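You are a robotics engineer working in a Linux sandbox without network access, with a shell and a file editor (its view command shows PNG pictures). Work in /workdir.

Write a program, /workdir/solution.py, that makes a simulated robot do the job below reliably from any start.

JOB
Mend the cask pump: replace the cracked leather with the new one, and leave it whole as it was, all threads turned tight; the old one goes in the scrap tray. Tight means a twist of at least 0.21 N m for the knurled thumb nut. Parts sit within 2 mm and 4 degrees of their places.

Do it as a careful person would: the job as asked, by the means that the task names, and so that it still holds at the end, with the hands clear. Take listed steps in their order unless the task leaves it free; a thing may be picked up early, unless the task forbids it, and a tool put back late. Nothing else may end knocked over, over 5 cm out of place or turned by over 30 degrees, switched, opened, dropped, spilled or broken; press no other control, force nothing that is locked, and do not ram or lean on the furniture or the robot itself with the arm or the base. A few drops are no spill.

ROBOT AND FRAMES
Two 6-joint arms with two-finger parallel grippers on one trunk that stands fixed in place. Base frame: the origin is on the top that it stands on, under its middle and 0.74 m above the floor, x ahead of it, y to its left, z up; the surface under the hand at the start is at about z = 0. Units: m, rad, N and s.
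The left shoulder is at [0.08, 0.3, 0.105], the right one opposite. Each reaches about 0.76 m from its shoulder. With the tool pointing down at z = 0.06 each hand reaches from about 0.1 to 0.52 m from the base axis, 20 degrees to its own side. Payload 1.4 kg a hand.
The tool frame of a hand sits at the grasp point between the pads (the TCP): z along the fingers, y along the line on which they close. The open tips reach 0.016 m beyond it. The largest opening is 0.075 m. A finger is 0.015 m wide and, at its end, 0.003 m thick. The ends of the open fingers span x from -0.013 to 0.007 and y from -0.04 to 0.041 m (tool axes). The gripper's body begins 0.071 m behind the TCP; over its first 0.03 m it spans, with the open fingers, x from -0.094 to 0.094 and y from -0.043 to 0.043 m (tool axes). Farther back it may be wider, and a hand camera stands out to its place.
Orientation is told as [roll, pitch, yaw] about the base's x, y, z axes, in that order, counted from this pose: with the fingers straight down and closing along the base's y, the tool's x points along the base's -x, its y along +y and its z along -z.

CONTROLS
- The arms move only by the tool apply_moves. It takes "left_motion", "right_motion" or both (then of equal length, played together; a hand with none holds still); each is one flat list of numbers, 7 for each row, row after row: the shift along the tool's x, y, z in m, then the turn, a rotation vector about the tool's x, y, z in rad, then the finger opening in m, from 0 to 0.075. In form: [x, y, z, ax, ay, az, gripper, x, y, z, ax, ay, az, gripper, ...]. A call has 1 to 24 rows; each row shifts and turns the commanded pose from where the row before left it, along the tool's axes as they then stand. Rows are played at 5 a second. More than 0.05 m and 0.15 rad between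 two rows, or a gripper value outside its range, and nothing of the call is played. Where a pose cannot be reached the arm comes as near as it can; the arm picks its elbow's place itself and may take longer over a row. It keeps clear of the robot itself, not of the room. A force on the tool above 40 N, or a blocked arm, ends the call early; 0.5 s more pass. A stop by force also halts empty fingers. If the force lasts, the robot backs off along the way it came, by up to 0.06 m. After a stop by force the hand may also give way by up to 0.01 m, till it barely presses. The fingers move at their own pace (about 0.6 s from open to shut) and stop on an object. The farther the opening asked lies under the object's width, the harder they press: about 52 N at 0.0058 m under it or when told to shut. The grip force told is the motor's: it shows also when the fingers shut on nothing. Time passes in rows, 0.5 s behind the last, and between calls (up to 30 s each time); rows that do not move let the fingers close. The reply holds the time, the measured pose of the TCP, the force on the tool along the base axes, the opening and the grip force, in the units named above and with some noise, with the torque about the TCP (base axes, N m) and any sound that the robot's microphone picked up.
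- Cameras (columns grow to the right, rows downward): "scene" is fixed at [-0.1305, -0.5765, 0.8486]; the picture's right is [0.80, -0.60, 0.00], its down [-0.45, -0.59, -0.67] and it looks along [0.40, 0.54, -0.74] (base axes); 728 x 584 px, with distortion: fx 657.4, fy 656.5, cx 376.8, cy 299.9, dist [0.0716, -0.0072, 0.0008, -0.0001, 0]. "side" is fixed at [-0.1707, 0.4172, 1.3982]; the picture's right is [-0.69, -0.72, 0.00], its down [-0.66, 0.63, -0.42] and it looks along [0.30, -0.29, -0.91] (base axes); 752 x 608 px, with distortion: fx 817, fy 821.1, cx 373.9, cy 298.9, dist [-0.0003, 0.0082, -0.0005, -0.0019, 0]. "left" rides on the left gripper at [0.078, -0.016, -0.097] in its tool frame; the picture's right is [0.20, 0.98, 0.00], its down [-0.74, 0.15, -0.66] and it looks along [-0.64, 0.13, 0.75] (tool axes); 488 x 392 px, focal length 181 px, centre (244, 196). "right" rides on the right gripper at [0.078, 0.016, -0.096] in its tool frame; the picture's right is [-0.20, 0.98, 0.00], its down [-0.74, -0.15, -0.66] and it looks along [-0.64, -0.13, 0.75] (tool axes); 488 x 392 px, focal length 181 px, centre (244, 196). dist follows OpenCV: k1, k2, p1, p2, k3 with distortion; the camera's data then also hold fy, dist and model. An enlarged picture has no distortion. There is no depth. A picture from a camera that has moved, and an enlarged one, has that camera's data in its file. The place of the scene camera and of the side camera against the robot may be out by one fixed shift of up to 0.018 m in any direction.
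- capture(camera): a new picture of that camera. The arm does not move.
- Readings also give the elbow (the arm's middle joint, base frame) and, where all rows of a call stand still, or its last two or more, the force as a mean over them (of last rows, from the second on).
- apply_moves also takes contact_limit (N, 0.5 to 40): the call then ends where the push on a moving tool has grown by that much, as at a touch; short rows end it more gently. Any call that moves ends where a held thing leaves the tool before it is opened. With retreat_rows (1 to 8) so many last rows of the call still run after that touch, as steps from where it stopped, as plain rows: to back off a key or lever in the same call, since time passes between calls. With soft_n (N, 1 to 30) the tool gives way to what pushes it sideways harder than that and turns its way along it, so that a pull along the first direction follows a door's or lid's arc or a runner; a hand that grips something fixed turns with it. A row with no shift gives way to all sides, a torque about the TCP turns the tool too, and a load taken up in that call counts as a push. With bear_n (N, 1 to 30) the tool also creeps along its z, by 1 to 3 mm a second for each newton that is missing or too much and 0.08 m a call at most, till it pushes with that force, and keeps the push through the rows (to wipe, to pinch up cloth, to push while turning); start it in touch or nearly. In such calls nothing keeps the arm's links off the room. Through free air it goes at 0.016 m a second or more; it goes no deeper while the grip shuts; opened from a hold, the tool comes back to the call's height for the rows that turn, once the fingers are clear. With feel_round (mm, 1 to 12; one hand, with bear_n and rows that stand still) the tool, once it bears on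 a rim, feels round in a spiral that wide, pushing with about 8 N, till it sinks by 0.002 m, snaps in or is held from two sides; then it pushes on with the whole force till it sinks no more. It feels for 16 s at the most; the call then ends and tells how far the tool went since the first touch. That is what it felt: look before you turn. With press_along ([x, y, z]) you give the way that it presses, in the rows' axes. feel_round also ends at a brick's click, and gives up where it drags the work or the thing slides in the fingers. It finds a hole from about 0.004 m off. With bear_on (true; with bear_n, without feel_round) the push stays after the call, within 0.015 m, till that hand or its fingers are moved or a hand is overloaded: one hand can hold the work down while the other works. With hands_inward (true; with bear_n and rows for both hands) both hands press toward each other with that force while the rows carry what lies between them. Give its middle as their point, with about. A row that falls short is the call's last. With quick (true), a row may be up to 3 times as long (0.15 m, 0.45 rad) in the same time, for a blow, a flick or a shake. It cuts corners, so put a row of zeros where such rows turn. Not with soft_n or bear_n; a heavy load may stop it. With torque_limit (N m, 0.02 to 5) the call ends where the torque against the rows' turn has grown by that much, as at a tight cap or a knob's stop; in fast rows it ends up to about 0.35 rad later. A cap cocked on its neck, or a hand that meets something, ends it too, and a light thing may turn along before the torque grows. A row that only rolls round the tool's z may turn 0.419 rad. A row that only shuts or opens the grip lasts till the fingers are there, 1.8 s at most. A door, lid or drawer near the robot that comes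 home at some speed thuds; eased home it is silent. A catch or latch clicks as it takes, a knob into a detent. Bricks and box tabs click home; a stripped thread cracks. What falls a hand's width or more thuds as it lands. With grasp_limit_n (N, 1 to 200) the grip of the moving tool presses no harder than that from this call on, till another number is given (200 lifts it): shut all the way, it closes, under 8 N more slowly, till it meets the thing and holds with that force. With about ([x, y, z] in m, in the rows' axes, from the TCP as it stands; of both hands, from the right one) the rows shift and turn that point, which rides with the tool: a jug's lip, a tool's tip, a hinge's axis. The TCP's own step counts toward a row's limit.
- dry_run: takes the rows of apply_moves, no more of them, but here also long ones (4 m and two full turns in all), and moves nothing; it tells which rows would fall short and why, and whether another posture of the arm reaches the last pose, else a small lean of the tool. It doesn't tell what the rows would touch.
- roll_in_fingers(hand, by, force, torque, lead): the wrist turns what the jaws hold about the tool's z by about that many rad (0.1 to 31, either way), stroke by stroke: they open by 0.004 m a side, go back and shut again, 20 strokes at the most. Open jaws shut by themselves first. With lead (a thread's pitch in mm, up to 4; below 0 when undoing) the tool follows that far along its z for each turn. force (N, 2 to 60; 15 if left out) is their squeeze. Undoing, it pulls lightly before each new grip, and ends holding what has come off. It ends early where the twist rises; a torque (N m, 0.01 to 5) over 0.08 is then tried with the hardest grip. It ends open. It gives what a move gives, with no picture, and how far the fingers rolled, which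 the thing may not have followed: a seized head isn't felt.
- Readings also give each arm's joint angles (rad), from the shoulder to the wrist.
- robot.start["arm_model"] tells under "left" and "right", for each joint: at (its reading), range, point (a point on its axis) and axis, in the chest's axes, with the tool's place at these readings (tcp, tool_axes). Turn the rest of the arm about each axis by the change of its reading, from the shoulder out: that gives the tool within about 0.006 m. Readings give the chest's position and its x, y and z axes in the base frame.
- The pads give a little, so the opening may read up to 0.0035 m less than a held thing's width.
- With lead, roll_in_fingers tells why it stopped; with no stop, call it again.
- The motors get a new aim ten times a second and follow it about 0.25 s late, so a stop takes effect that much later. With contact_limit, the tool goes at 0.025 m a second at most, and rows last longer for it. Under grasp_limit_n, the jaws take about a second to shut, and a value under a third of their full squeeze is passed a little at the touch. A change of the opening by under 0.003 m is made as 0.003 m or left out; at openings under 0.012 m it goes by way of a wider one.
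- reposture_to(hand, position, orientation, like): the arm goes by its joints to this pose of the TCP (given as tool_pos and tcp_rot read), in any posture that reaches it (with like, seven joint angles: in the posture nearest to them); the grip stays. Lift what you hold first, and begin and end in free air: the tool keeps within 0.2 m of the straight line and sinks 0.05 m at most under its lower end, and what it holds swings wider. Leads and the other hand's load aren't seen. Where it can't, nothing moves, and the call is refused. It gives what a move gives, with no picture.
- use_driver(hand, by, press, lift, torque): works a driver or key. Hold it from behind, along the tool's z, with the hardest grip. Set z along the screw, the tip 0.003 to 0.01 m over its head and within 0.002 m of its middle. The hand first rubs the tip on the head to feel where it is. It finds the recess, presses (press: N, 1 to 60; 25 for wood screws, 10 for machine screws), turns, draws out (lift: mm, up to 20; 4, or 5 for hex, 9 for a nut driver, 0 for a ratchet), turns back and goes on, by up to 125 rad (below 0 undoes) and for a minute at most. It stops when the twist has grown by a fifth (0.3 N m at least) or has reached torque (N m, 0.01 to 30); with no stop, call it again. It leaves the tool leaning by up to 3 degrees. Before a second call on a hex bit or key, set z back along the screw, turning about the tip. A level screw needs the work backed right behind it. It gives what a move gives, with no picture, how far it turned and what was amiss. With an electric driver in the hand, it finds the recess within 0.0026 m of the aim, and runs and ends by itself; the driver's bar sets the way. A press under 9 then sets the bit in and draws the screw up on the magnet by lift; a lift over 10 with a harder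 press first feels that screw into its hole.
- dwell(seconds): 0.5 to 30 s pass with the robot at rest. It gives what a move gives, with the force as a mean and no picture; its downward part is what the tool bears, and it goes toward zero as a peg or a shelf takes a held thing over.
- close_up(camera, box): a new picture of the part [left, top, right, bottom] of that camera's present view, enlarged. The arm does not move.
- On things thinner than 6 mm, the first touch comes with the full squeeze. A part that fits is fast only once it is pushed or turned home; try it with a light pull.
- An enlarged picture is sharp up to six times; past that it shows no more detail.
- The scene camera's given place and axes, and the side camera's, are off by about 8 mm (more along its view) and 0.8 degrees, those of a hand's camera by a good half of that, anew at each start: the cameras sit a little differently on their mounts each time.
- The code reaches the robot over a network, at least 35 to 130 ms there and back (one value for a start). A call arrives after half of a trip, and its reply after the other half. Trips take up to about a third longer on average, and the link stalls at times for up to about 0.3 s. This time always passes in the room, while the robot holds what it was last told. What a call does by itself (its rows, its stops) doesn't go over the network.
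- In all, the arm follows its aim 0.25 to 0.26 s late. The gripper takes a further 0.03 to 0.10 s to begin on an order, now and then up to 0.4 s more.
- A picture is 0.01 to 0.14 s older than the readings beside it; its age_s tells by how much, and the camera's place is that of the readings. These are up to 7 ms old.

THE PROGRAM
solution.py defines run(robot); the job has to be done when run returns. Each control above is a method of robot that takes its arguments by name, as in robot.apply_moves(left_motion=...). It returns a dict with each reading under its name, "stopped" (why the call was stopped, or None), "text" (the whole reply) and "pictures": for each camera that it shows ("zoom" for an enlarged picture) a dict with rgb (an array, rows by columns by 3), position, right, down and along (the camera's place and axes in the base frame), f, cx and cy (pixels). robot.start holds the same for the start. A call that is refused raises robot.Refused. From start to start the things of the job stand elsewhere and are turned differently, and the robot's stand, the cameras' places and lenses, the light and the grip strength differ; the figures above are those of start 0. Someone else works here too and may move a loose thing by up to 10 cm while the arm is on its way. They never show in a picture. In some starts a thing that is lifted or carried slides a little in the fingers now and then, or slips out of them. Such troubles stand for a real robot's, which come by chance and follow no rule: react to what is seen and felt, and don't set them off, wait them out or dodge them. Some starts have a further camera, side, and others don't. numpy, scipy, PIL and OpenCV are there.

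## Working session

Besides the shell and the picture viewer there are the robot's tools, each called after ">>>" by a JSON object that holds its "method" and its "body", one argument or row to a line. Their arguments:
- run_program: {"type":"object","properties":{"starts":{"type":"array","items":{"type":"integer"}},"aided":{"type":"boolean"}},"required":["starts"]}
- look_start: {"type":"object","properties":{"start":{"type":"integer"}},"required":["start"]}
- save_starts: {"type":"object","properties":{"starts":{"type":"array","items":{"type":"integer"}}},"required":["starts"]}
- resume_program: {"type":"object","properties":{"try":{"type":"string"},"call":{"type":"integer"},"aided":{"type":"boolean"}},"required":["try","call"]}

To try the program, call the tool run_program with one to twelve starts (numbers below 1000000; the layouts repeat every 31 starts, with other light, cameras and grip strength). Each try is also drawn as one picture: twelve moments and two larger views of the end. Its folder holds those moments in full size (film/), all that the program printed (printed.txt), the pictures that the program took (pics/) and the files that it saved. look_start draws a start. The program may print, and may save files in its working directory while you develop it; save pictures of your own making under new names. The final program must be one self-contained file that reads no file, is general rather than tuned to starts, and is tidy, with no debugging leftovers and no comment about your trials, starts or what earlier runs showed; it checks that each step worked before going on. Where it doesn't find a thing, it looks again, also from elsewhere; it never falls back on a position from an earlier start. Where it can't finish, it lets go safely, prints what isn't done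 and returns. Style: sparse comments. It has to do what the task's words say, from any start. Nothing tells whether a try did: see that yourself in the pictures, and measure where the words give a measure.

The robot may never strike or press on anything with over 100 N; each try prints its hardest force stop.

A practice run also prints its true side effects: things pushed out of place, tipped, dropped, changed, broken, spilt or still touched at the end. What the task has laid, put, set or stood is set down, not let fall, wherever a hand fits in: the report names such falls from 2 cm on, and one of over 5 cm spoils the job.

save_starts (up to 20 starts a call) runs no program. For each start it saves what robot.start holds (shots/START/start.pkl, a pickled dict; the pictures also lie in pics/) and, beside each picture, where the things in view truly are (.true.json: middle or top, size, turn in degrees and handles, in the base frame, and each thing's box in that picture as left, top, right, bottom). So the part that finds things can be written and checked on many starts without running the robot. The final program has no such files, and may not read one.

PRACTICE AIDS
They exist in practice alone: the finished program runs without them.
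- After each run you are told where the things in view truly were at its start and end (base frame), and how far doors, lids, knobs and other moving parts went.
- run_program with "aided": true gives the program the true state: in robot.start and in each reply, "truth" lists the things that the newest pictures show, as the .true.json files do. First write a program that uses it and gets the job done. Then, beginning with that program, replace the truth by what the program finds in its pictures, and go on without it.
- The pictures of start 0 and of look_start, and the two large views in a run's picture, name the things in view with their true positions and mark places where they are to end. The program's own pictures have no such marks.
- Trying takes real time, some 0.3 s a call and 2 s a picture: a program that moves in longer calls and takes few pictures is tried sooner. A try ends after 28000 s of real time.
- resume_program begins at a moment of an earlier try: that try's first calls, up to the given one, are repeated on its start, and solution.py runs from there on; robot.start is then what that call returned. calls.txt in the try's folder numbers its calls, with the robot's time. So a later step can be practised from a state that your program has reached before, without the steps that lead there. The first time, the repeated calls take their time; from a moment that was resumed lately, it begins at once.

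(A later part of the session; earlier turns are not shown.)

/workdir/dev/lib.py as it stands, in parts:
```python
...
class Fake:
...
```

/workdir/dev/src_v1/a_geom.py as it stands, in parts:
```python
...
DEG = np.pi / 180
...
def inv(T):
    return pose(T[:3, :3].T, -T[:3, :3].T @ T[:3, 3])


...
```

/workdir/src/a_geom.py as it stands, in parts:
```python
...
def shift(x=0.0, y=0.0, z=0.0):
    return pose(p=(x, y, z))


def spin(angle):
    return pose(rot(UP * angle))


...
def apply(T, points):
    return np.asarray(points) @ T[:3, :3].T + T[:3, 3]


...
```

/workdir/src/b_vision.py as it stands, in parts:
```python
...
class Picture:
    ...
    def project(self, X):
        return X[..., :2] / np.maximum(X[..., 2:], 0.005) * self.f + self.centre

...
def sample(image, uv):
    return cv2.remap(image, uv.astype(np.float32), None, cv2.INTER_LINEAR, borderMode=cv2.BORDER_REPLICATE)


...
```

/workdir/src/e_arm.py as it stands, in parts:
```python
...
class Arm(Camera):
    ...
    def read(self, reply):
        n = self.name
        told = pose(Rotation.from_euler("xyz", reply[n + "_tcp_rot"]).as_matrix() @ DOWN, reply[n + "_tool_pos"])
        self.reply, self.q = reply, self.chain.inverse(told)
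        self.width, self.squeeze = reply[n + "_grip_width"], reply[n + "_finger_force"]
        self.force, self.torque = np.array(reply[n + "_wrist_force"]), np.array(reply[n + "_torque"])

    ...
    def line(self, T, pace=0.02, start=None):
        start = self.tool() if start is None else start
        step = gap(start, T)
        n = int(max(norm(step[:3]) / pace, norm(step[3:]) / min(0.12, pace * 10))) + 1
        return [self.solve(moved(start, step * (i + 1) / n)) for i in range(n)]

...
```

```bash
cd /workdir && cat src/h_hand.py src/i_job.py
```

```text
# ---------------------------------------------------------------- taking and placing

def any_way_round(T):
    return [T @ spin(angle) for angle in AROUND]


class Handler(Finder):
    def grip(self, arm, thing, T):
        arm.move(T)
        arm.settle(T, tries=4)
        arm.set_grip(thing.width - 0.012, grasp_limit_n=thing.squeeze)
        if not 0.8 * thing.width - 0.002 < arm.width < thing.width + 0.002:
            log("width", arm.width)
            raise Lost(thing, "isn't between the fingers")
        thing.give(arm)

    def let_go(self, arm, opening):
        arm.bear(0.0)
        if arm.held:
            arm.held.give(None)
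        arm.set_grip(opening, grasp_limit_n=200)
        if arm.rows_played > 150:
            arm.take_command()

    def withdraw(self, arm):
        arm.move(raised(arm.tool(), 0.003), rest=0)
        arm.move(arm.tool() @ APPROACH, 0.008)

    def pick(self, arm, thing, grasp, sigma=0.008):
        if thing.hand is None:
            self.rest(arm.partner)
        arm.grip = thing.opening()
        loose = 0.003 if thing.hand else 0.001 if thing.over_pump() else 0.0004
        for _ in range(3):
            self.travel(arm, thing.pose() @ grasp @ APPROACH)
            if not self.look(arm, {thing: thing.resting(sigma, 0.05, loose)}, thing.surround(0.07)):
                raise Lost(thing, "isn't seen")
            if norm(gap(arm.tool(), thing.pose() @ grasp @ APPROACH)[:3]) < 0.006:
                break
            if self.ease(arm, [thing.pose() @ grasp], ignore=thing) < 0 and thing.hand is None:
                raise Lost(thing, "has moved")
        arm.move(thing.pose() @ grasp @ APPROACH, rest=0)
        arm.move(thing.pose() @ grasp @ shift(z=-0.005), 0.006)
        if not self.look(arm, {thing: thing.resting(sigma / 5, 0.02, loose / 2)}, thing.surround(0.03)):
            raise Lost(thing, "isn't between the fingers")
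        self.grip(arm, thing, thing.pose() @ grasp)

    def lift(self, thing):
        arm = thing.hand
        goal = raised(arm.tool(), thing.clearance)
        arm.bear(thing.weight)
        arm.move(goal, 0.003)
        self.check_hold(thing)
        if gap(arm.tool(), goal)[2] > 0.4 * thing.clearance and arm.settle(goal, 0.003) > 0.4 * thing.clearance:
            arm.move(raised(goal, -thing.clearance), 0.003)
            raise Lost(thing, "sticks")

    def check_hold(self, thing):
        if thing.hand.width < 0.8 * thing.width - 0.005:
            thing.hand.lose()

    def ease_at(self, arm, thing, grasp, place):
        T = place @ grasp
        return self.ease(arm, [T, raised(T, thing.clearance), T @ APPROACH], thing.opening(), thing)

    def best_place(self, arm, thing, grasp, places):
        best = (-1.0, None)
        for place in places:
            best = max(best, (self.ease_at(arm, thing, grasp, place), place), key=lambda option: option[0])
            if best[0] > 0.95:
                break
        return best

    def takes(self, thing, tilts, arms):
        """The arms and grasps with which a thing can be taken, the easiest first."""
        azimuths = AROUND + (0 if thing.upright() else heading(thing.T[:3, 2]))
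        grasps = [thing.grasp(azimuth, tilt, thing.T) for tilt in tilts for azimuth in azimuths]
        options = [(self.ease_at(arm, thing, grasp, thing.T), arm, grasp) for grasp in grasps if grasp is not None for arm in arms]
        return sorted((option for option in options if option[0] > 0), key=lambda option: -option[0])

    def take(self, thing, places, tilts=None, arms=None):
        """Takes a thing up with an arm and a grasp that also suit one of the places where it may go."""
        for _ in range(3):
            best = (0.0, None, None)
            for ease, arm, grasp in self.takes(thing, thing.tilts if tilts is None else tilts, arms or self.arms):
                if thing.upright() and ease > best[0] + 0.05:
                    best = max(best, (ease * self.best_place(arm, thing, grasp, places)[0], arm, grasp), key=lambda option: option[0])
            ease, arm, grasp = best
            if arm:
                log("take", thing.name, arm.name, round(ease, 2), round(heading(grasp[:3, 2]) / DEG), round(180 - lean(grasp) / DEG))
                self.pick(arm, thing, grasp)
                self.lift(thing)
                return
            self.hand_over(thing)
            self.park(thing)
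        raise Trouble(f"no hand can move the {thing.name}")

    def meeting(self, thing, giver, grasp):
        """A pose in the air for a thing held with this grasp, and an upright grasp by which the other hand gets it."""
        taker, held = giver.partner, giver.hand_balls(grasp, thing.width)
        takes = [thing.grasp(azimuth, tilt) for tilt in thing.tilts for azimuth in AROUND + heading(grasp[:3, 1])]
        takes = [G for G in takes if between(held, taker.hand_balls(G, thing.width)) > 0.001
                 and between(held[:len(PALM_BALLS) + 8], taker.hand_balls(G, thing.opening())) > 0.015]
        rng, best = np.random.default_rng(0), (0.0, None, None)
        for _ in range(6000 * bool(takes)):
            G, point = takes[rng.integers(len(takes))], apply(giver.origin, rng.uniform((0.22, -0.2, 0.14), (0.5, 0.2, 0.4)))
            P = aimed(point, -giver.side * rng.uniform(0, 1.8), rng.uniform(0.3, 2.2)) @ spin(rng.uniform(-2.5, 2.5)) @ inv(grasp)
            worth = 0.65 - point[2]
            if worth > best[0] and joint_room(taker.solve(P @ G)) > 0.25:
                worth *= min(self.ease(arm, [T, T @ APPROACH @ APPROACH], None, thing, 0.3 * thing.size + 0.02, False)
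                             for arm, T in ((giver, P @ grasp), (taker, P @ G)))
                best = max(best, (worth, P, G), key=lambda option: option[0])
        return best[1:]

    def hand_over(self, thing):
        """Takes a thing up however it lies and passes it to the other hand, which holds it as an upright one."""
        options = self.takes(thing, np.array([15, 0, 30, 42, -15, 55]) * DEG, self.arms)
        first_width = thing.width
        for _, giver, grasp in options[:8]:
            thing.width = first_width
            place, upright = self.meeting(thing, giver, grasp)
            if place is not None:
                log("hand over", thing.name, giver.name, round(180 - lean(grasp) / DEG), place[:3, 3] * 1000)
                thing.width, opening = first_width, first_width + 0.012
                self.pick(giver, thing, grasp)
                self.lift(thing)
                self.look(giver, {thing: thing.play(0.003)}, thing.surround(0.03))
                self.travel(giver, place @ inv(thing.T))
                self.check_hold(thing)
                thing.width = thing.holds[0][0]
                self.pick(giver.partner, thing, upright, 0.004)
                giver.partner.bear(thing.weight / 2)
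                giver.bear(0.0)
                giver.partner.bear(thing.weight)
                self.let_go(giver, opening)
                giver.move(giver.tool() @ APPROACH @ APPROACH, 0.008)
                self.rest(giver)
                return
        raise Trouble(f"no hand can take the {thing.name}")

    def hover(self, thing, place):
        """Brings a held thing over its place and finds how it sits in the fingers."""
        arm = thing.hand
        for _ in range(3):
            self.travel(arm, raised(place, thing.clearance) @ inv(thing.T))
            self.check_hold(thing)
            if not any(self.look(arm, {thing: thing.play(sigma)}, thing.surround(0.05)) for sigma in (0.002, 0.006)):
                self.check_hold(thing)
            if norm(gap(raised(place, thing.clearance), thing.pose())[:3]) < 0.005:
                break

    def lower(self, thing, place, slack=0.0012):
        """Lowers a held thing into its place, feeling round where a rim holds it up; tells whether it got there."""
        arm, T = thing.hand, raised(place, -0.002) @ inv(thing.T)
        arm.move(T, 0.002)
        for radius in (0.0012, 0.0024):
            log("lowered", thing.name, gap(place, thing.pose()) * 1000, arm.force)
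            if thing.pose()[2, 3] > place[2, 3] + slack:
                arm.follow([arm.solve(shift(radius * np.cos(a), radius * np.sin(a), -0.002) @ T) for a in AROUND[::2]] + [arm.solve(T)])
        return thing.pose()[2, 3] < place[2, 3] + slack

    def leave(self, thing, place):
        """Lets go of a thing that has been set down, and sees how it stands."""
        arm = thing.hand
        self.let_go(arm, thing.opening())
        thing.T = shift(*gap(place, thing.T)[:2]) @ place
        self.withdraw(arm)
        if not self.look(arm, {thing: thing.resting(0.002, 0.02, 0.002 if thing.over_pump() else 0.0004)}, thing.surround(0.03)):
            raise Lost(thing, "doesn't stand where it was put")

    def put(self, thing, places):
        arm = thing.hand
        place = self.best_place(arm, thing, inv(thing.T), places)[1]
        if place is None:
            raise Trouble(f"the {thing.name} can't be brought to its place")
        self.hover(thing, place)
        arm.move(raised(place, 0.008) @ inv(thing.T), 0.005)
        self.look(arm, {thing: thing.play(0.001)}, thing.surround(0.03))
        on_pump = place[2, 3] >= SEAT_Z
        if on_pump:
            arm.settle(raised(place, 0.006) @ inv(thing.T), 0.0006)
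        self.lower(thing, place, 0.0012 if on_pump else 0.01)
        self.leave(thing, place)

    def free_places(self, thing):
        """Places on the table near a thing that keep the arms' ways open, the nearest first."""
        stand, here = self.mast.T, thing.pose()[:3, 3]
        feet = apply(stand, [arm.chain.foot for arm in self.arms])

        def foot_near(point):
            return feet[cdist([point], feet).argmin()]

        ways = [np.linspace(foot, np.zeros(3), 20) for foot in feet]
        ways += [np.linspace(foot_near(t.T[:3, 3]), t.T[:3, 3], 20) for t in (self.tray, self.new) if t.hand is None]
        ways, places = np.vstack(ways), []
        points = apply(stand, list(product(np.arange(0.16, 0.53, 0.02), np.arange(-0.4, 0.41, 0.02), [0]))) * [1, 1, 0]
        for point in sorted(points, key=lambda point: norm(point - here)):
            ball = np.r_[point + UP * 0.01, thing.size / 3 + 0.05][None]
            if (norm(point - foot_near(point)) > 0.22 and (thing is not self.barrel or cdist([point], ways).min() > 0.13)
                    and all(distance(ball, t.solids, t.pose(), 0.1) > 0.03 * (t is self.leaflet) for t in self.known(thing))):
                way = heading(point - foot_near(point)) - (heading(inv(thing.T)[:3, 2]) if thing.hand else 0)
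                places += [shift(*point) @ spin(way + turn * DEG) for turn in (0, -30, 30)]
        return places[:150]

    def park(self, thing):
        self.put(thing, self.free_places(thing))


# ---------------------------------------------------------------- the nuts

PITCH, THREAD = 1.25 * MM, 7.5 * MM
LEAD = PITCH / (2 * np.pi)
TIGHT = 0.34


class Thread:
    """A nut and its stud. The nut is turned in strokes, with the hand leaning away from the barrel."""

    def __init__(self, job, nut, stud):
        self.job, self.nut, self.stud = job, nut, stud
        self.turned, self.heights, self.idle = 0.0, [0.0], []
        self.arm = self.tilt = self.low = self.high = None

    def plan(self):
        """Chooses the arm, its tilt and the azimuths between which it swings."""
        nut, step, options = self.nut, 5 * DEG, []
        azimuths = heading(-self.stud[:3, 3]) + np.arange(-20, 21) * step
        for arm, tilt in product(self.job.arms, np.array([45, 41, 37]) * DEG):
            eases = [self.job.ease_at(arm, nut, nut.grasp(azimuth, tilt), self.stud) for azimuth in azimuths]
            options += [((last - first) * np.cbrt(min(eases[first:last + 1])), arm, tilt, azimuths[first], azimuths[last])
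                        for last in range(len(azimuths)) for first in range(last - 3)]
        worth, self.arm, self.tilt, self.low, self.high = max(options, key=lambda option: option[0])
        if worth <= 0:
            raise Trouble("no hand can turn a nut")
        log("strokes", self.arm.name, round(self.tilt / DEG), round(self.low / DEG), round(self.high / DEG), round(worth, 1))

    def on_stud(self):
        return self.nut.over_pump() and norm(gap(self.stud, self.nut.pose())[:2]) < 0.004

    def height(self):
        """How far the nut is above its seat, by the newest pictures and the turns since."""
        return float(np.median(self.heights[-7:])) + LEAD * self.turned

    def axis(self):
        return raised(self.stud, min(self.height(), THREAD))

    def sight(self):
        nut = self.nut
        nut.T = raised(self.stud, nut.T[2, 3] - NUT_Z)
        if self.job.look(self.arm, {nut: spread(0.0003, 0.0003, 0.001, [0.01] * 3)}, nut.surround(0.035)):
            self.heights.append(nut.T[2, 3] - NUT_Z - LEAD * self.turned)
            return True
        return False

    def grip(self, azimuth):
        """Takes the nut anew, from wherever the hand is."""
        job, arm, nut = self.job, self.arm, self.nut
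        grasp = nut.grasp(azimuth, self.tilt)
        if nut.hand:
            job.let_go(arm, nut.opening())
            nut.T = self.axis()
            swing = np.linspace(azimuth + wrap(heading(arm.tool()[:3, 2]) - azimuth), azimuth, 13)
            arm.follow([arm.solve(raised(nut.T, 0.003) @ nut.grasp(a, self.tilt)) for a in swing])
        else:
            job.rest(arm.partner)
            arm.grip, nut.T = nut.opening(), self.axis()
            job.travel(arm, nut.T @ grasp @ APPROACH)
            job.look(arm)
            arm.move(nut.T @ grasp @ APPROACH, rest=0)
            arm.move(nut.T @ grasp @ shift(z=-0.005), 0.006)
        if not (self.sight() or self.sight()):
            raise Lost(nut, "isn't seen on its stud")
        nut.T = self.axis()
        job.grip(arm, nut, nut.T @ grasp)

    def turn(self, angle, rise=0.0, **options):
        """Turns the held nut; gives the clockwise twist that it then takes."""
        arm, nut, start = self.arm, self.nut, self.nut.pose()
        start[:3, 3] = self.axis()[:3, 3]
        parts = np.linspace(0, 1, int(abs(angle) / (7 * DEG)) + 4)[1:]
        done = arm.follow([arm.solve(moved(start, np.r_[UP * rise * t, UP * angle * t]) @ inv(nut.T)) for t in parts], 0, **options)
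        self.turned += gap(start, nut.pose())[5]
        twist = (arm.torque + np.cross(arm.tool()[:3, 3] - start[:3, 3], arm.force))[2] if done else np.inf
        log("turn", round(angle / DEG), round(self.turned / DEG), "twist", round(twist, 2), gap(self.stud, nut.pose())[:3] * 1000, arm.force, "h", round(self.height() * 1000, 2), round((self.heights[-1] + LEAD * self.turned) * 1000, 2))
        return twist

    def comes_off(self):
        arm, height = self.arm, self.axis()[2, 3]
        arm.move(raised(arm.tool(), height + 0.008 - self.nut.pose()[2, 3]), 0.003)
        rise = self.nut.pose()[2, 3] - height
        log("pull", round(rise * 1000, 1), arm.force)
        if rise < 0.0045:
            arm.move(raised(arm.tool(), -rise), rest=0)
        return rise >= 0.0045

    def strokes(self):
        return range(int(2 * THREAD / LEAD / (self.high - self.low)))

    def unscrew(self):
        self.heights = [self.nut.pose()[2, 3] - NUT_Z - LEAD * self.turned]
        for _ in self.strokes():
            self.grip(self.low)
            self.turn(self.high - self.low, 0.002)
            if self.height() > THREAD - 0.6 * MM and self.comes_off():
                self.job.lift(self.nut)
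                return
        raise Trouble("a nut doesn't come off")

    def set_on(self):
        job, arm, nut = self.job, self.arm, self.nut
        job.take(nut, any_way_round(self.stud), [self.tilt], [arm])
        top = raised(self.stud, STUD_TOP - NUT_Z) @ spin(self.high - heading(inv(nut.T)[:3, 2]))
        job.hover(nut, top)
        for _ in range(6):
            arm.move(raised(top, 0.004) @ inv(nut.T), 0.003)
            job.look(arm, {nut: nut.play(0.001)}, nut.surround(0.025) - UP * 0.015)
            arm.settle(raised(top, 0.002) @ inv(nut.T), 0.0005, point=nut.T)
            if job.lower(nut, raised(top, NUT_Z + THREAD - STUD_TOP), 0.0025):
                self.turned, self.heights = 0.0, [THREAD]
                return
        raise Trouble("a nut doesn't go over its stud")

    def run_down(self):
        """Sets the nut on and turns it until it nearly touches the flange."""
        self.plan()
        if self.on_stud():
            self.heights = [self.nut.T[2, 3] - NUT_Z - LEAD * self.turned]
            self.grip(self.high)
        else:
            self.set_on()
        binds = 0
        for _ in self.strokes():
            twist = self.turn(self.low - self.high, -0.001, push=2.0 * (self.height() > THREAD - 1.5 * PITCH), torque_limit=0.5)
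            self.idle.append(twist)
            binds = binds + 1 if twist > TIGHT else 0
            if self.height() < (1.5 if binds else 0.6) * MM:
                self.leave()
                return
            if binds > 1:
                self.unscrew()
                raise Trouble("a nut binds on its thread")
            self.grip(self.high)
        raise Trouble("a nut doesn't run down its stud")

    def tighten(self):
        """Gives the nut a quarter turn or so in small steps; tells whether it got tight."""
        goal, enough = self.turned - 70 * DEG, TIGHT + np.clip(np.median(self.idle), 0, 0.15)
        for _ in range(4):
            self.grip(self.high)
            for _ in range(30):
                if self.turn(-7 * DEG) > enough:
                    self.leave()
                    return True
                if wrap(heading(self.arm.tool()[:3, 2]) - self.low) < 4 * DEG:
                    break
            if self.turned < goal:
                break
        self.leave()
        return False

    def leave(self):
        self.job.let_go(self.arm, self.nut.opening())
        self.nut.T = self.axis()
        self.job.withdraw(self.arm)


# ---------------------------------------------------------------- the job

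class Job(Handler):
    def __init__(self, robot):
        super().__init__(robot)
        self.robot = robot
        self.threads = [Thread(self, nut, stud) for nut, stud in zip(self.nuts, STUDS)]

    def set_aside(self, thing):
        if thing.over_pump() or not thing.upright():
            self.take(thing, self.free_places(thing))
            self.park(thing)

    def take_off_nuts(self):
        for thread in self.threads:
            if thread.on_stud():
                thread.plan()
                thread.unscrew()
                self.park(thread.nut)
            self.set_aside(thread.nut)

    def take_off_barrel(self):
        self.set_aside(self.barrel)
        self.old.T = self.old.homes[0]

    def in_tray(self):
        return (np.abs(apply(inv(self.tray.T) @ self.old.T, self.old.points)) < (0.056, 0.071, 0.034)).all()

    def scrap_old(self):
        old, tray = self.old, self.tray
        if not self.in_tray():
            self.find(tray)
            self.take(old, any_way_round(raised(tray.T, TRAY_FLOOR)))
            place = self.best_place(old.hand, old, inv(old.T), any_way_round(raised(tray.T, 0.04)))[1]
            self.hover(old, place)
            if not self.look(old.hand, {tray: tray.resting(0.008, 0.05)}):
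                self.find(tray)
            self.put(old, any_way_round(raised(tray.T, TRAY_FLOOR)))
        if not self.in_tray():
            raise Trouble("the cracked leather isn't in the tray")

    def seat_new(self):
        new, seat = self.new, self.new.homes[0]
        if not new.sits(seat):
            self.take(new, any_way_round(seat))
            self.put(new, any_way_round(seat))
        if not new.sits(seat):
            raise Trouble("the new leather doesn't lie flat in its seat")

    def refit_barrel(self):
        barrel, place = self.barrel, self.barrel.homes[0]
        if barrel.sits(place):
            return
        self.set_aside(barrel)
        self.find(self.new)
        self.seat_new()
        self.take(barrel, [place])
        arm = barrel.hand
        self.hover(barrel, place)
        watcher = self.face(UP * STUD_TOP, 0.26, [arm.partner])
        above = raised(place, STUD_TOP - FLANGE_Z + 0.004)
        for _ in range(5):
            for sigma in (0.002, 0.0007):
                if watcher:
                    self.look(watcher, {barrel: spread([sigma] * 3, [sigma * 12] * 3)}, box(UP * 0.09, 0.05, 0.08, 0.08))
                arm.move(above @ inv(barrel.T), 0.003)
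                arm.settle(above @ inv(barrel.T), 0.0007, point=barrel.T)
                log("above", gap(above, barrel.pose()) * 1000, arm.force)
            if self.lower(barrel, place, 0.003):
                self.leave(barrel, place)
                break
            arm.move(above @ inv(barrel.T), 0.003)
        if not barrel.sits(place):
            raise Trouble("the barrel doesn't go down over the studs")

    def put_on_nuts(self):
        for thread in self.threads:
            if not (thread.on_stud() and thread.idle and thread.height() < 1.5 * MM):
                thread.run_down()

    def tighten_nuts(self):
        """In turn, because one nut alone would tip the barrel."""
        running = 0
        for thread in self.threads * 10:
            running = running + 1 if thread.tighten() else 0
            if running == 3:
                return
        raise Trouble("the nuts don't get tight")

    def stand_back(self):
        for arm in self.arms:
            self.rest(arm)

    def free_hands(self, lost=None):
        for arm in self.arms:
            thing = arm.held
            if thing and thing is not lost and not any(t.nut is thing and t.on_stud() and thing.pose()[2, 3] < STUD_TOP - 0.003
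                                                       for t in self.threads):
                self.park(thing)
            elif thing or (lost and norm(gap(arm.tool(), lost.pose())[:3]) < lost.size):
                self.let_go(arm, (thing or lost).opening())
                self.withdraw(arm)

    def persist(self, step):
        """Does a step; after a mishap it frees the hands, finds what was lost and tries again."""
        mishap = None
        for _ in range(8):
            try:
                if mishap:
                    lost = mishap.thing if isinstance(mishap, Lost) else None
                    self.free_hands(lost)
                    if lost:
                        self.find(lost)
                return step()
            except Trouble as trouble:
                print(f"Held up: {trouble}.")
                log_trouble(trouble)
                mishap = trouble
        raise mishap

    def steps(self):
        return [self.survey, self.take_off_nuts, self.take_off_barrel, self.scrap_old, self.seat_new, self.refit_barrel,
                self.put_on_nuts, self.tighten_nuts, self.stand_back]
```

```bash
cd /workdir && cat dev/harness.py dev/build.py dev/lib.py dev/t16.py dev/mont.py; ls shots/0 shots/0/pics; cat shots/0/pics/*scene*.true.json | head -80
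```

```text
import pickle,base64,time,zlib,traceback
np.set_printoptions(precision=1,suppress=True,linewidth=190)
class Spy:
    def __init__(s,r): s.r=r;s.n=0;s.truth={};s.start=r.start;s.Refused=r.Refused;s.t=0
    def __getattr__(s,k):
        def f(**kw):
            s.n+=1;o=getattr(s.r,k)(**kw);s.t=o.get('t',s.t)
            if k in('capture','close_up'): s.truth=o.get('truth',[])
            else:
                x=[l for l in o['text'].split('\n') if not l.startswith(('left','right','chest','t:','stop'))]
                if x and k=='apply_moves': log('TEXT',x)
            return o
        return f
LOGF=[]
def log(*a):
    if not LOGF: LOGF.append(open('log.txt','w'))
    print(f'[{SPY.n} {SPY.t:.0f}s]',*a,file=LOGF[0],flush=True)
def vs_truth(t,P):
    if not SPY.truth or JOB.C is None or P is None or JOB.base.T is None: return ''
    V=np.vstack([x.points for x in t.solids]);c=apply(P,(V.min(0)+V.max(0))/2)
    tr=[x for x in SPY.truth if t.name in x['name'] and 'centre' in x]
    if not tr: return ''
    x=min(tr,key=lambda x:norm(x['centre']-JOB.C-c));return f" err{(c+JOB.C-x['centre'])*1000} true tilt {x['tilt']}"
def overlay(name,line,hits,flip=True):
    im=cv2.resize(line.picture.rgb[...,::-1],None,fx=1.5,fy=1.5)
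    for uv,h in zip(line.uv,hits): cv2.circle(im,tuple(((uv+.5)*1.5).astype(int).tolist()),1,(0,255,0) if h else (0,0,255),-1)
    cv2.imwrite(f'{name}{SPY.n:04d}.jpg',im[::-1,::-1] if im.shape[1]<800 else im,[cv2.IMWRITE_JPEG_QUALITY,80])
def log_look(arm,fit,doubts,seen):
    s=''
    for k,t in enumerate(doubts):
        P=inv(fit.scene[0][1])@fit.scene[k+1][1]
        s+=f' | {t.name} q{fit.quality(k+1):.2f}/{(fit.line.thing==k+1).sum()} d{fit.x[18+6*k:24+6*k]*1000} at{P[:3,3]*1000} lean {lean(P)/DEG:.1f}'+vs_truth(t,P)
    log('look',arm.name[0],'OK' if seen else 'FAIL',f'q{fit.quality():.2f}/{(fit.line.thing==0).sum()}',gap(arm.tool(),arm.tool(arm.error+fit.x[:18]))[:3]*1000,s)
    if not seen or 'sight' not in [f.name for f in traceback.extract_stack()] or SPY.n%10==0: overlay('fit',fit.line,fit.hits)
def log_match(picture,camera,thing,best):
    q,T=best
    if T is None: return log('match',thing.name,'none')
    log('match',thing.name,'from',camera[:3,3]*1000,f'q{q:.2f} at',T[:3,3]*1000,f'lean {lean(T)/DEG:.0f} yaw {heading(T[:3,0])/DEG:.0f}',vs_truth(thing,T))
    l=Outline(picture,[(thing.solids,inv(camera)@T),*JOB.scene(camera,thing)],1);o,g=l.measure(2);overlay('match',l,(abs(o)<1.3)&(g>.2))
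def log_trouble(e): log('TROUBLE',e,[f'{f.name}:{f.lineno}' for f in traceback.extract_tb(e.__traceback__)])
def state(job):
    T=[(t.T,t.hand and t.hand.name,t.width) for t in job.things]
    A=[{k:v for k,v in vars(a).items() if k not in('robot','chain','wide','reply','partner','held')} for a in job.arms+job.cameras]
    H=[{**{k:v for k,v in vars(t).items() if k not in('job','nut','arm')},'arm':t.arm and t.arm.name} for t in job.threads]
    S={k:v for k,v in SPY.start.items() if k!='pictures'};S['pictures']={k:{**v,'rgb':np.zeros_like(v['rgb'])} for k,v in SPY.start['pictures'].items()}
    return dict(T=T,A=A,H=H,S=S,n=SPY.n,C=job.C)
def run(robot):
    global SPY,JOB
    SPY=Spy(robot);first=0
    if RESUME:
        first,st=RESUME[0],pickle.loads(zlib.decompress(base64.b64decode(RESUME[1])));SPY.start=st['S'];SPY.n=st['n']
        JOB=job=Job(SPY);job.C=st['C'];arms={a.name:a for a in job.arms}
        for a,d in zip(job.arms+job.cameras,st['A']): vars(a).update(d)
        for t,d in zip(job.threads,st['H']): vars(t).update(d);t.arm=arms.get(t.arm)
        for t,(T,h,w) in zip(job.things,st['T']): t.T,t.hand,t.width=T,arms.get(h),w
    else:
        JOB=job=Job(SPY);job.C=None
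        for t in SPY.start.get('truth',[]):
            if t['name']=='pump barrel': job.C=(np.array(t['centre'])+[.018,0,0])*[1,1,0]
    try:
        for k,step in enumerate(job.steps()):
            if k<first: continue
            if k>LAST: break
            log('STEP',k,step.__name__,f'cpu {time.process_time():.0f}');job.persist(step) if k else step()
            open(f'state{k+1}.pkl','wb').write(zlib.compress(pickle.dumps(state(job))))
        log('ALL DONE');print('ALL DONE')
    except Trouble as e:
        log_trouble(e);print('GAVE UP',e)
# usage: build.py [aided] [last=N] [resume=run:step]
import sys,glob,base64,pickle,zlib
o=dict(a.split('=') if '=' in a else (a,1) for a in sys.argv[1:])
s=''.join(open(f).read() for f in sorted(glob.glob('src/[a-z]_*.py')))+open('dev/harness.py').read()
R=None
if 'resume' in o:
    r,k=o['resume'].split(':');b=open(f'runs/{r}/state{k}.pkl','rb').read();R=(int(k),base64.b64encode(b));print('resume at call',pickle.loads(zlib.decompress(b))['n'])
s+=f"\nRESUME={R!r}\nAIDED={'aided' in o}\nLAST={o.get('last',99)}\n"
if 'extra' in o: s+=open(o['extra']).read()
open('solution.py','w').write(s)
import glob,json,pickle,time,sys
for f in sorted(glob.glob('src/[a-z]_*.py')): exec(compile(open(f).read(),f,'exec'))
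_s=open('dev/pm.py').read();exec(_s[_s.index('def draw'):_s.index('FG=dict')])
np.set_printoptions(precision=1,suppress=True,linewidth=190)
log=lambda *a:None
log_look=log_match=log_trouble=log
class Fake:
    def __init__(s,n):
        s.start=pickle.load(open(f'shots/{n}/start.pkl','rb'));s.tr={}
        for f in glob.glob(f'shots/{n}/pics/*.true.json'):
            for t in json.load(open(f))['things']: s.tr[t['name']]=t
        s.C=(np.array(s.tr['pump barrel']['centre'])+[.018,0,0])*[1,1,0]
    def capture(s,camera): return dict(pictures=s.start['pictures'])
    def close_up(s,camera,box):
        d=s.start['pictures'][camera];p=Picture(d);k=min(2.5,p.size[0]/(box[2]-box[0]))
        rgb=cv2.resize(p.rgb[box[1]:box[3],box[0]:box[2]],None,fx=k,fy=k,interpolation=cv2.INTER_CUBIC)
        return dict(pictures=dict(zoom={**d,'rgb':rgb,'dist':None,'f':d['f']*k,'cx':(d['cx']-box[0])*k,'cy':(d['cy']-box[1])*k}))
exec(open('dev/lib.py').read())
from multiprocessing import Pool
cv2.setNumThreads(1)
def one(s):
    global log_match
    r=Fake(s);out=[];ims=[]
    for cam in ('scene','side'):
        j=Job(r);j.cameras=[c for c in j.cameras if c.name==cam];j.eyes=lambda p:iter(j.cameras);Q=[]
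        def log_match(picture,camera,thing,best):
            Q.append(round(best[0],2))
            if best[1] is not None and len(Q)==1:
                l=Outline(picture,[(thing.solids,inv(camera)@best[1]),*j.scene(camera,thing)],1);o,g=l.measure(2)
                cv2.imwrite(f'/tmp/d_{thing.name[:3]}_{s}_{cam}.jpg',draw(V(dict(line=l,off=o,good=g)),2 if picture.size[0]<500 else 1))
        t0=time.time();o=f'{s} {cam:5s}'
        try:
            j.find_pump();T=inv(j.mast.T);o+=f' pump {(T[:3,3]-r.C)*1000} {heading(T[:3,0])/DEG:.1f} {[float(q) for q in Q]}'
            for t,n,reach in ((j.leaflet,'leaflet',.6),(j.tray,'scrap tray',.4),(j.new,'new leather',.4)):
                Q.clear();j.search(t,np.zeros(3),(reach,))
                o+=f' | {n[-4:]} '+('NONE' if t.T is None else f"{np.round((t.T[:3,3]+r.C-r.tr[n]['centre'])[:2]*1000)}" if n in r.tr else '?')+f' {[float(q) for q in Q]}'
        except Trouble as e: o+=f' {e} {Q}'
        out.append(o+f' {time.time()-t0:.0f}s')
    return '\n'.join(out)
with Pool() as p:
    for o in p.imap(one,[int(a) for a in sys.argv[1:]] or range(31)): print(o,flush=True)
import sys,cv2,numpy as np
# usage: mont.py out cols width files...
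out,cols,w=sys.argv[1],int(sys.argv[2]),int(sys.argv[3])
import os;FLIP=os.environ.get("FLIP");ims=[]
for f in sys.argv[4:]:
    im=cv2.imread(f); im=im[::-1,::-1] if FLIP else im; h=int(w*0.8)
    im=cv2.resize(im,(w,h),interpolation=cv2.INTER_AREA if im.shape[1]>w else cv2.INTER_CUBIC)
    lab='/'.join(f.replace('runs/','').replace('pics/','').split('/')[-2:])[:-4]
    cv2.putText(im,lab,(3,14),0,0.45,(0,255,255),1); ims.append(im)
while len(ims)%cols: ims.append(ims[0]*0)
cv2.imwrite(out,np.vstack([np.hstack(ims[i:i+cols]) for i in range(0,len(ims),cols)]))
shots/0:
pics
start.pkl

shots/0/pics:
000_left.json
000_left.png
000_left.true.json
000_right.json
000_right.png
000_right.true.json
000_scene.json
000_scene.png
000_scene.true.json
000_side.json
000_side.png
000_side.true.json
{"time_s": 0.0, "things": [{"name": "new leather", "centre": [0.154, 0.122, 0.01], "size": [0.058, 0.058, 0.02], "yaw": -126.0, "tilt": 0, "foot_top_z": [0.0, 0.02], "box": [239, 288, 274, 316]}, {"name": "pump barrel", "centre": [0.239, -0.05, 0.151], "size": [0.154, 0.105, 0.152], "yaw": -90.0, "tilt": 0, "foot_top_z": [0.075, 0.228], "box": [325, 224, 403, 341]}, {"name": "knurled thumb nut", "centre": [0.257, 0.014, 0.089], "size": [0.028, 0.028, 0.017], "yaw": -90.0, "tilt": 0, "foot_top_z": [0.08, 0.097], "box": [334, 266, 350, 280]}, {"name": "knurled thumb nut", "centre": [0.257, -0.114, 0.089], "size": [0.028, 0.028, 0.017], "yaw": -90.0, "tilt": 0, "foot_top_z": [0.08, 0.097], "box": [384, 316, 404, 337]}, {"name": "scrap", "top": [0.217, -0.32, 0.004], "size": [0.132, 0.102], "yaw": -90.0}, {"name": "leaflet", "centre": [0.516, 0.344, 0.133], "size": [0.42, 0.193, 0.265], "yaw": -82.0, "tilt": 0, "foot_top_z": [0.0, 0.265], "box": [252, 30, 463, 230]}, {"name": "scrap tray", "centre":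 [0.217, -0.32, 0.011], "size": [0.14, 0.11, 0.022], "yaw": -90.0, "tilt": 0, "foot_top_z": [0.0, 0.022], "box": [418, 415, 530, 538]}]}
```

View /workdir/start0/pics/000_scene.png

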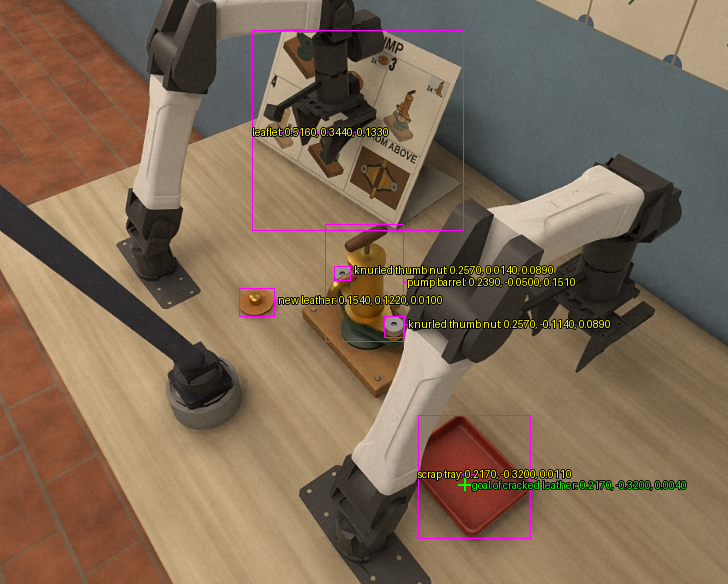

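```bash
cd /workdir && cat > dev/t17.py <<'E'
exec(open('dev/lib.py').read())
ims=[]
for s in range(31):
    r=Fake(s);t=r.tr['leaflet'];print(s,t['centre'],t['yaw']+90,r.C,r.tr.get('new leather',{}).get('centre'))
    T=shift(*t['centre'][:2])@spin((t['yaw']+90)*DEG)
    for cam in ('scene','side'):
        if cam not in r.start['pictures'] or s>11: continue
        p=Picture(r.start['pictures'][cam])
        u,v=np.meshgrid(np.linspace(.25,-.25,250),np.linspace(1.15,-.15,195))
        X=np.stack([-.096+.135*v,u,.265*v],-1)
        ims.append(sample(p.rgb,p.project(apply(inv(p.told)@T,X)))[...,::-1])
cv2.imwrite('/tmp/a.png',np.vstack([np.hstack(ims[i:i+6]) for i in range(0,24,6)]))
E
python dev/t17.py
```

```text
0 [0.516, 0.344, 0.133] 8.0 [ 0.3 -0.1  0. ] [0.154, 0.122, 0.01]
1 [0.562, 0.332, 0.133] 11.0 [0.4 0.1 0. ] [0.214, 0.188, 0.01]
2 [0.594, 0.321, 0.133] -16.0 [0.4 0.1 0. ] [0.343, 0.311, 0.01]
3 [0.509, 0.535, 0.133] 5.0 [0.3 0.1 0. ] [0.279, 0.383, 0.01]
4 [0.585, 0.279, 0.133] 2.0 [0.3 0.1 0. ] [0.299, 0.184, 0.01]
5 [0.526, 0.417, 0.133] 11.0 [0.4 0.1 0. ] [0.267, 0.071, 0.01]
6 [0.496, 0.501, 0.133] 0.0 [0.3 0.1 0. ] [0.226, 0.413, 0.01]
7 [0.558, 0.464, 0.133] 7.0 [0.4 0.1 0. ] [0.165, 0.164, 0.01]
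8 [0.553, 0.204, 0.133] -14.0 [0.3 0.  0. ] [0.229, 0.171, 0.01]
9 [0.603, 0.4, 0.133] 11.0 [0.4 0.1 0. ] [0.226, 0.097, 0.01]
10 [0.48, 0.394, 0.133] -15.0 [0.3 0.1 0. ] [0.273, 0.221, 0.01]
11 [0.636, 0.33, 0.133] -3.0 [0.4 0.1 0. ] [0.202, 0.22, 0.01]
12 [0.458, 0.548, 0.133] -19.0 [0.3 0.1 0. ] [0.226, 0.394, 0.01]
13 [0.51, 0.365, 0.133] 3.0 [0.3 0.1 0. ] [0.344, 0.205, 0.01]
14 [0.533, 0.522, 0.133] -1.0 [0.4 0.1 0. ] [0.339, 0.336, 0.01]
15 [0.522, 0.403, 0.133] -4.0 [0.3 0.1 0. ] [0.215, 0.193, 0.01]
16 [0.588, 0.514, 0.133] -6.0 [0.4 0.1 0. ] [0.191, 0.393, 0.01]
17 [0.535, 0.436, 0.133] 12.0 [0.4 0.1 0. ] [0.244, 0.061, 0.01]
18 [0.659, 0.447, 0.133] 6.0 [0.4 0.1 0. ] [0.199, 0.147, 0.01]
19 [0.518, 0.138, 0.133] 0.0 [ 0.3 -0.1  0. ] [0.205, -0.079, 0.01]
20 [0.584, 0.324, 0.133] -3.0 [0.3 0.  0. ] [0.145, 0.144, 0.01]
21 [0.627, 0.291, 0.133] 3.0 [0.4 0.1 0. ] [0.237, 0.208, 0.01]
22 [0.572, 0.147, 0.133] -13.0 [ 0.3 -0.1  0. ] [0.174, 0.226, 0.01]
23 [0.517, 0.219, 0.133] 19.0 [ 0.3 -0.1  0. ] [0.142, 0.058, 0.01]
24 [0.556, 0.235, 0.133] -12.0 [0.3 0.1 0. ] [0.179, 0.23, 0.01]
25 [0.398, 0.472, 0.133] -14.0 [0.2 0.1 0. ] [0.322, 0.061, 0.01]
26 [0.432, 0.426, 0.133] -2.0 [0.3 0.1 0. ] [0.144, 0.15, 0.01]
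27 [0.543, 0.264, 0.133] -20.0 [0.3 0.1 0. ] [0.178, 0.176, 0.01]
28 [0.603, 0.416, 0.133] -8.0 [0.4 0.1 0. ] [0.276, 0.331, 0.01]
29 [0.491, 0.329, 0.133] 6.0 [ 0.3 -0.1  0. ] [0.216, 0.163, 0.01]
30 [0.586, 0.397, 0.133] -6.0 [0.3 0.1 0. ] [0.241, 0.186, 0.01]
```

View /tmp/a.png

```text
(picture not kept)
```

```bash
cd /workdir && cat > dev/t17.py <<'E'
exec(open('dev/lib.py').read())
ims=[]
for s in range(31):
    r=Fake(s);t=r.tr['leaflet']
    T=shift(*t['centre'][:2])@spin((t['yaw']+90)*DEG)
    for cam in ('scene','side'):
        if cam not in r.start['pictures']: continue
        p=Picture(r.start['pictures'][cam])
        u,v=np.meshgrid(np.linspace(.21,-.21,420),np.linspace(1,0,300))
        X=np.stack([-.096+.135*v,u,.265*v],-1)
        im=sample(p.rgb,p.project(apply(inv(p.told)@T,X)))[...,::-1].astype(np.float32)
        ims.append(im/np.percentile(im.reshape(-1,3),80,axis=0)*220)
m=np.clip(np.percentile(ims,58,axis=0),0,255).astype(np.uint8)
m=cv2.resize(m,None,fx=2.5,fy=2.5)
for k in range(0,42,2):
    cv2.line(m,(k*25,0),(k*25,750),(255,0,0),1);cv2.putText(m,str(k),(k*25+2,745),0,.4,(0,0,255))
for k in range(0,30,2):
    cv2.line(m,(0,k*25),(1050,k*25),(255,0,0),1);cv2.putText(m,str(k),(2,k*25+12),0,.4,(0,0,255))
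cv2.imwrite('/tmp/a.png',m)
E
python dev/t17.py
```

```text
(no output)
```

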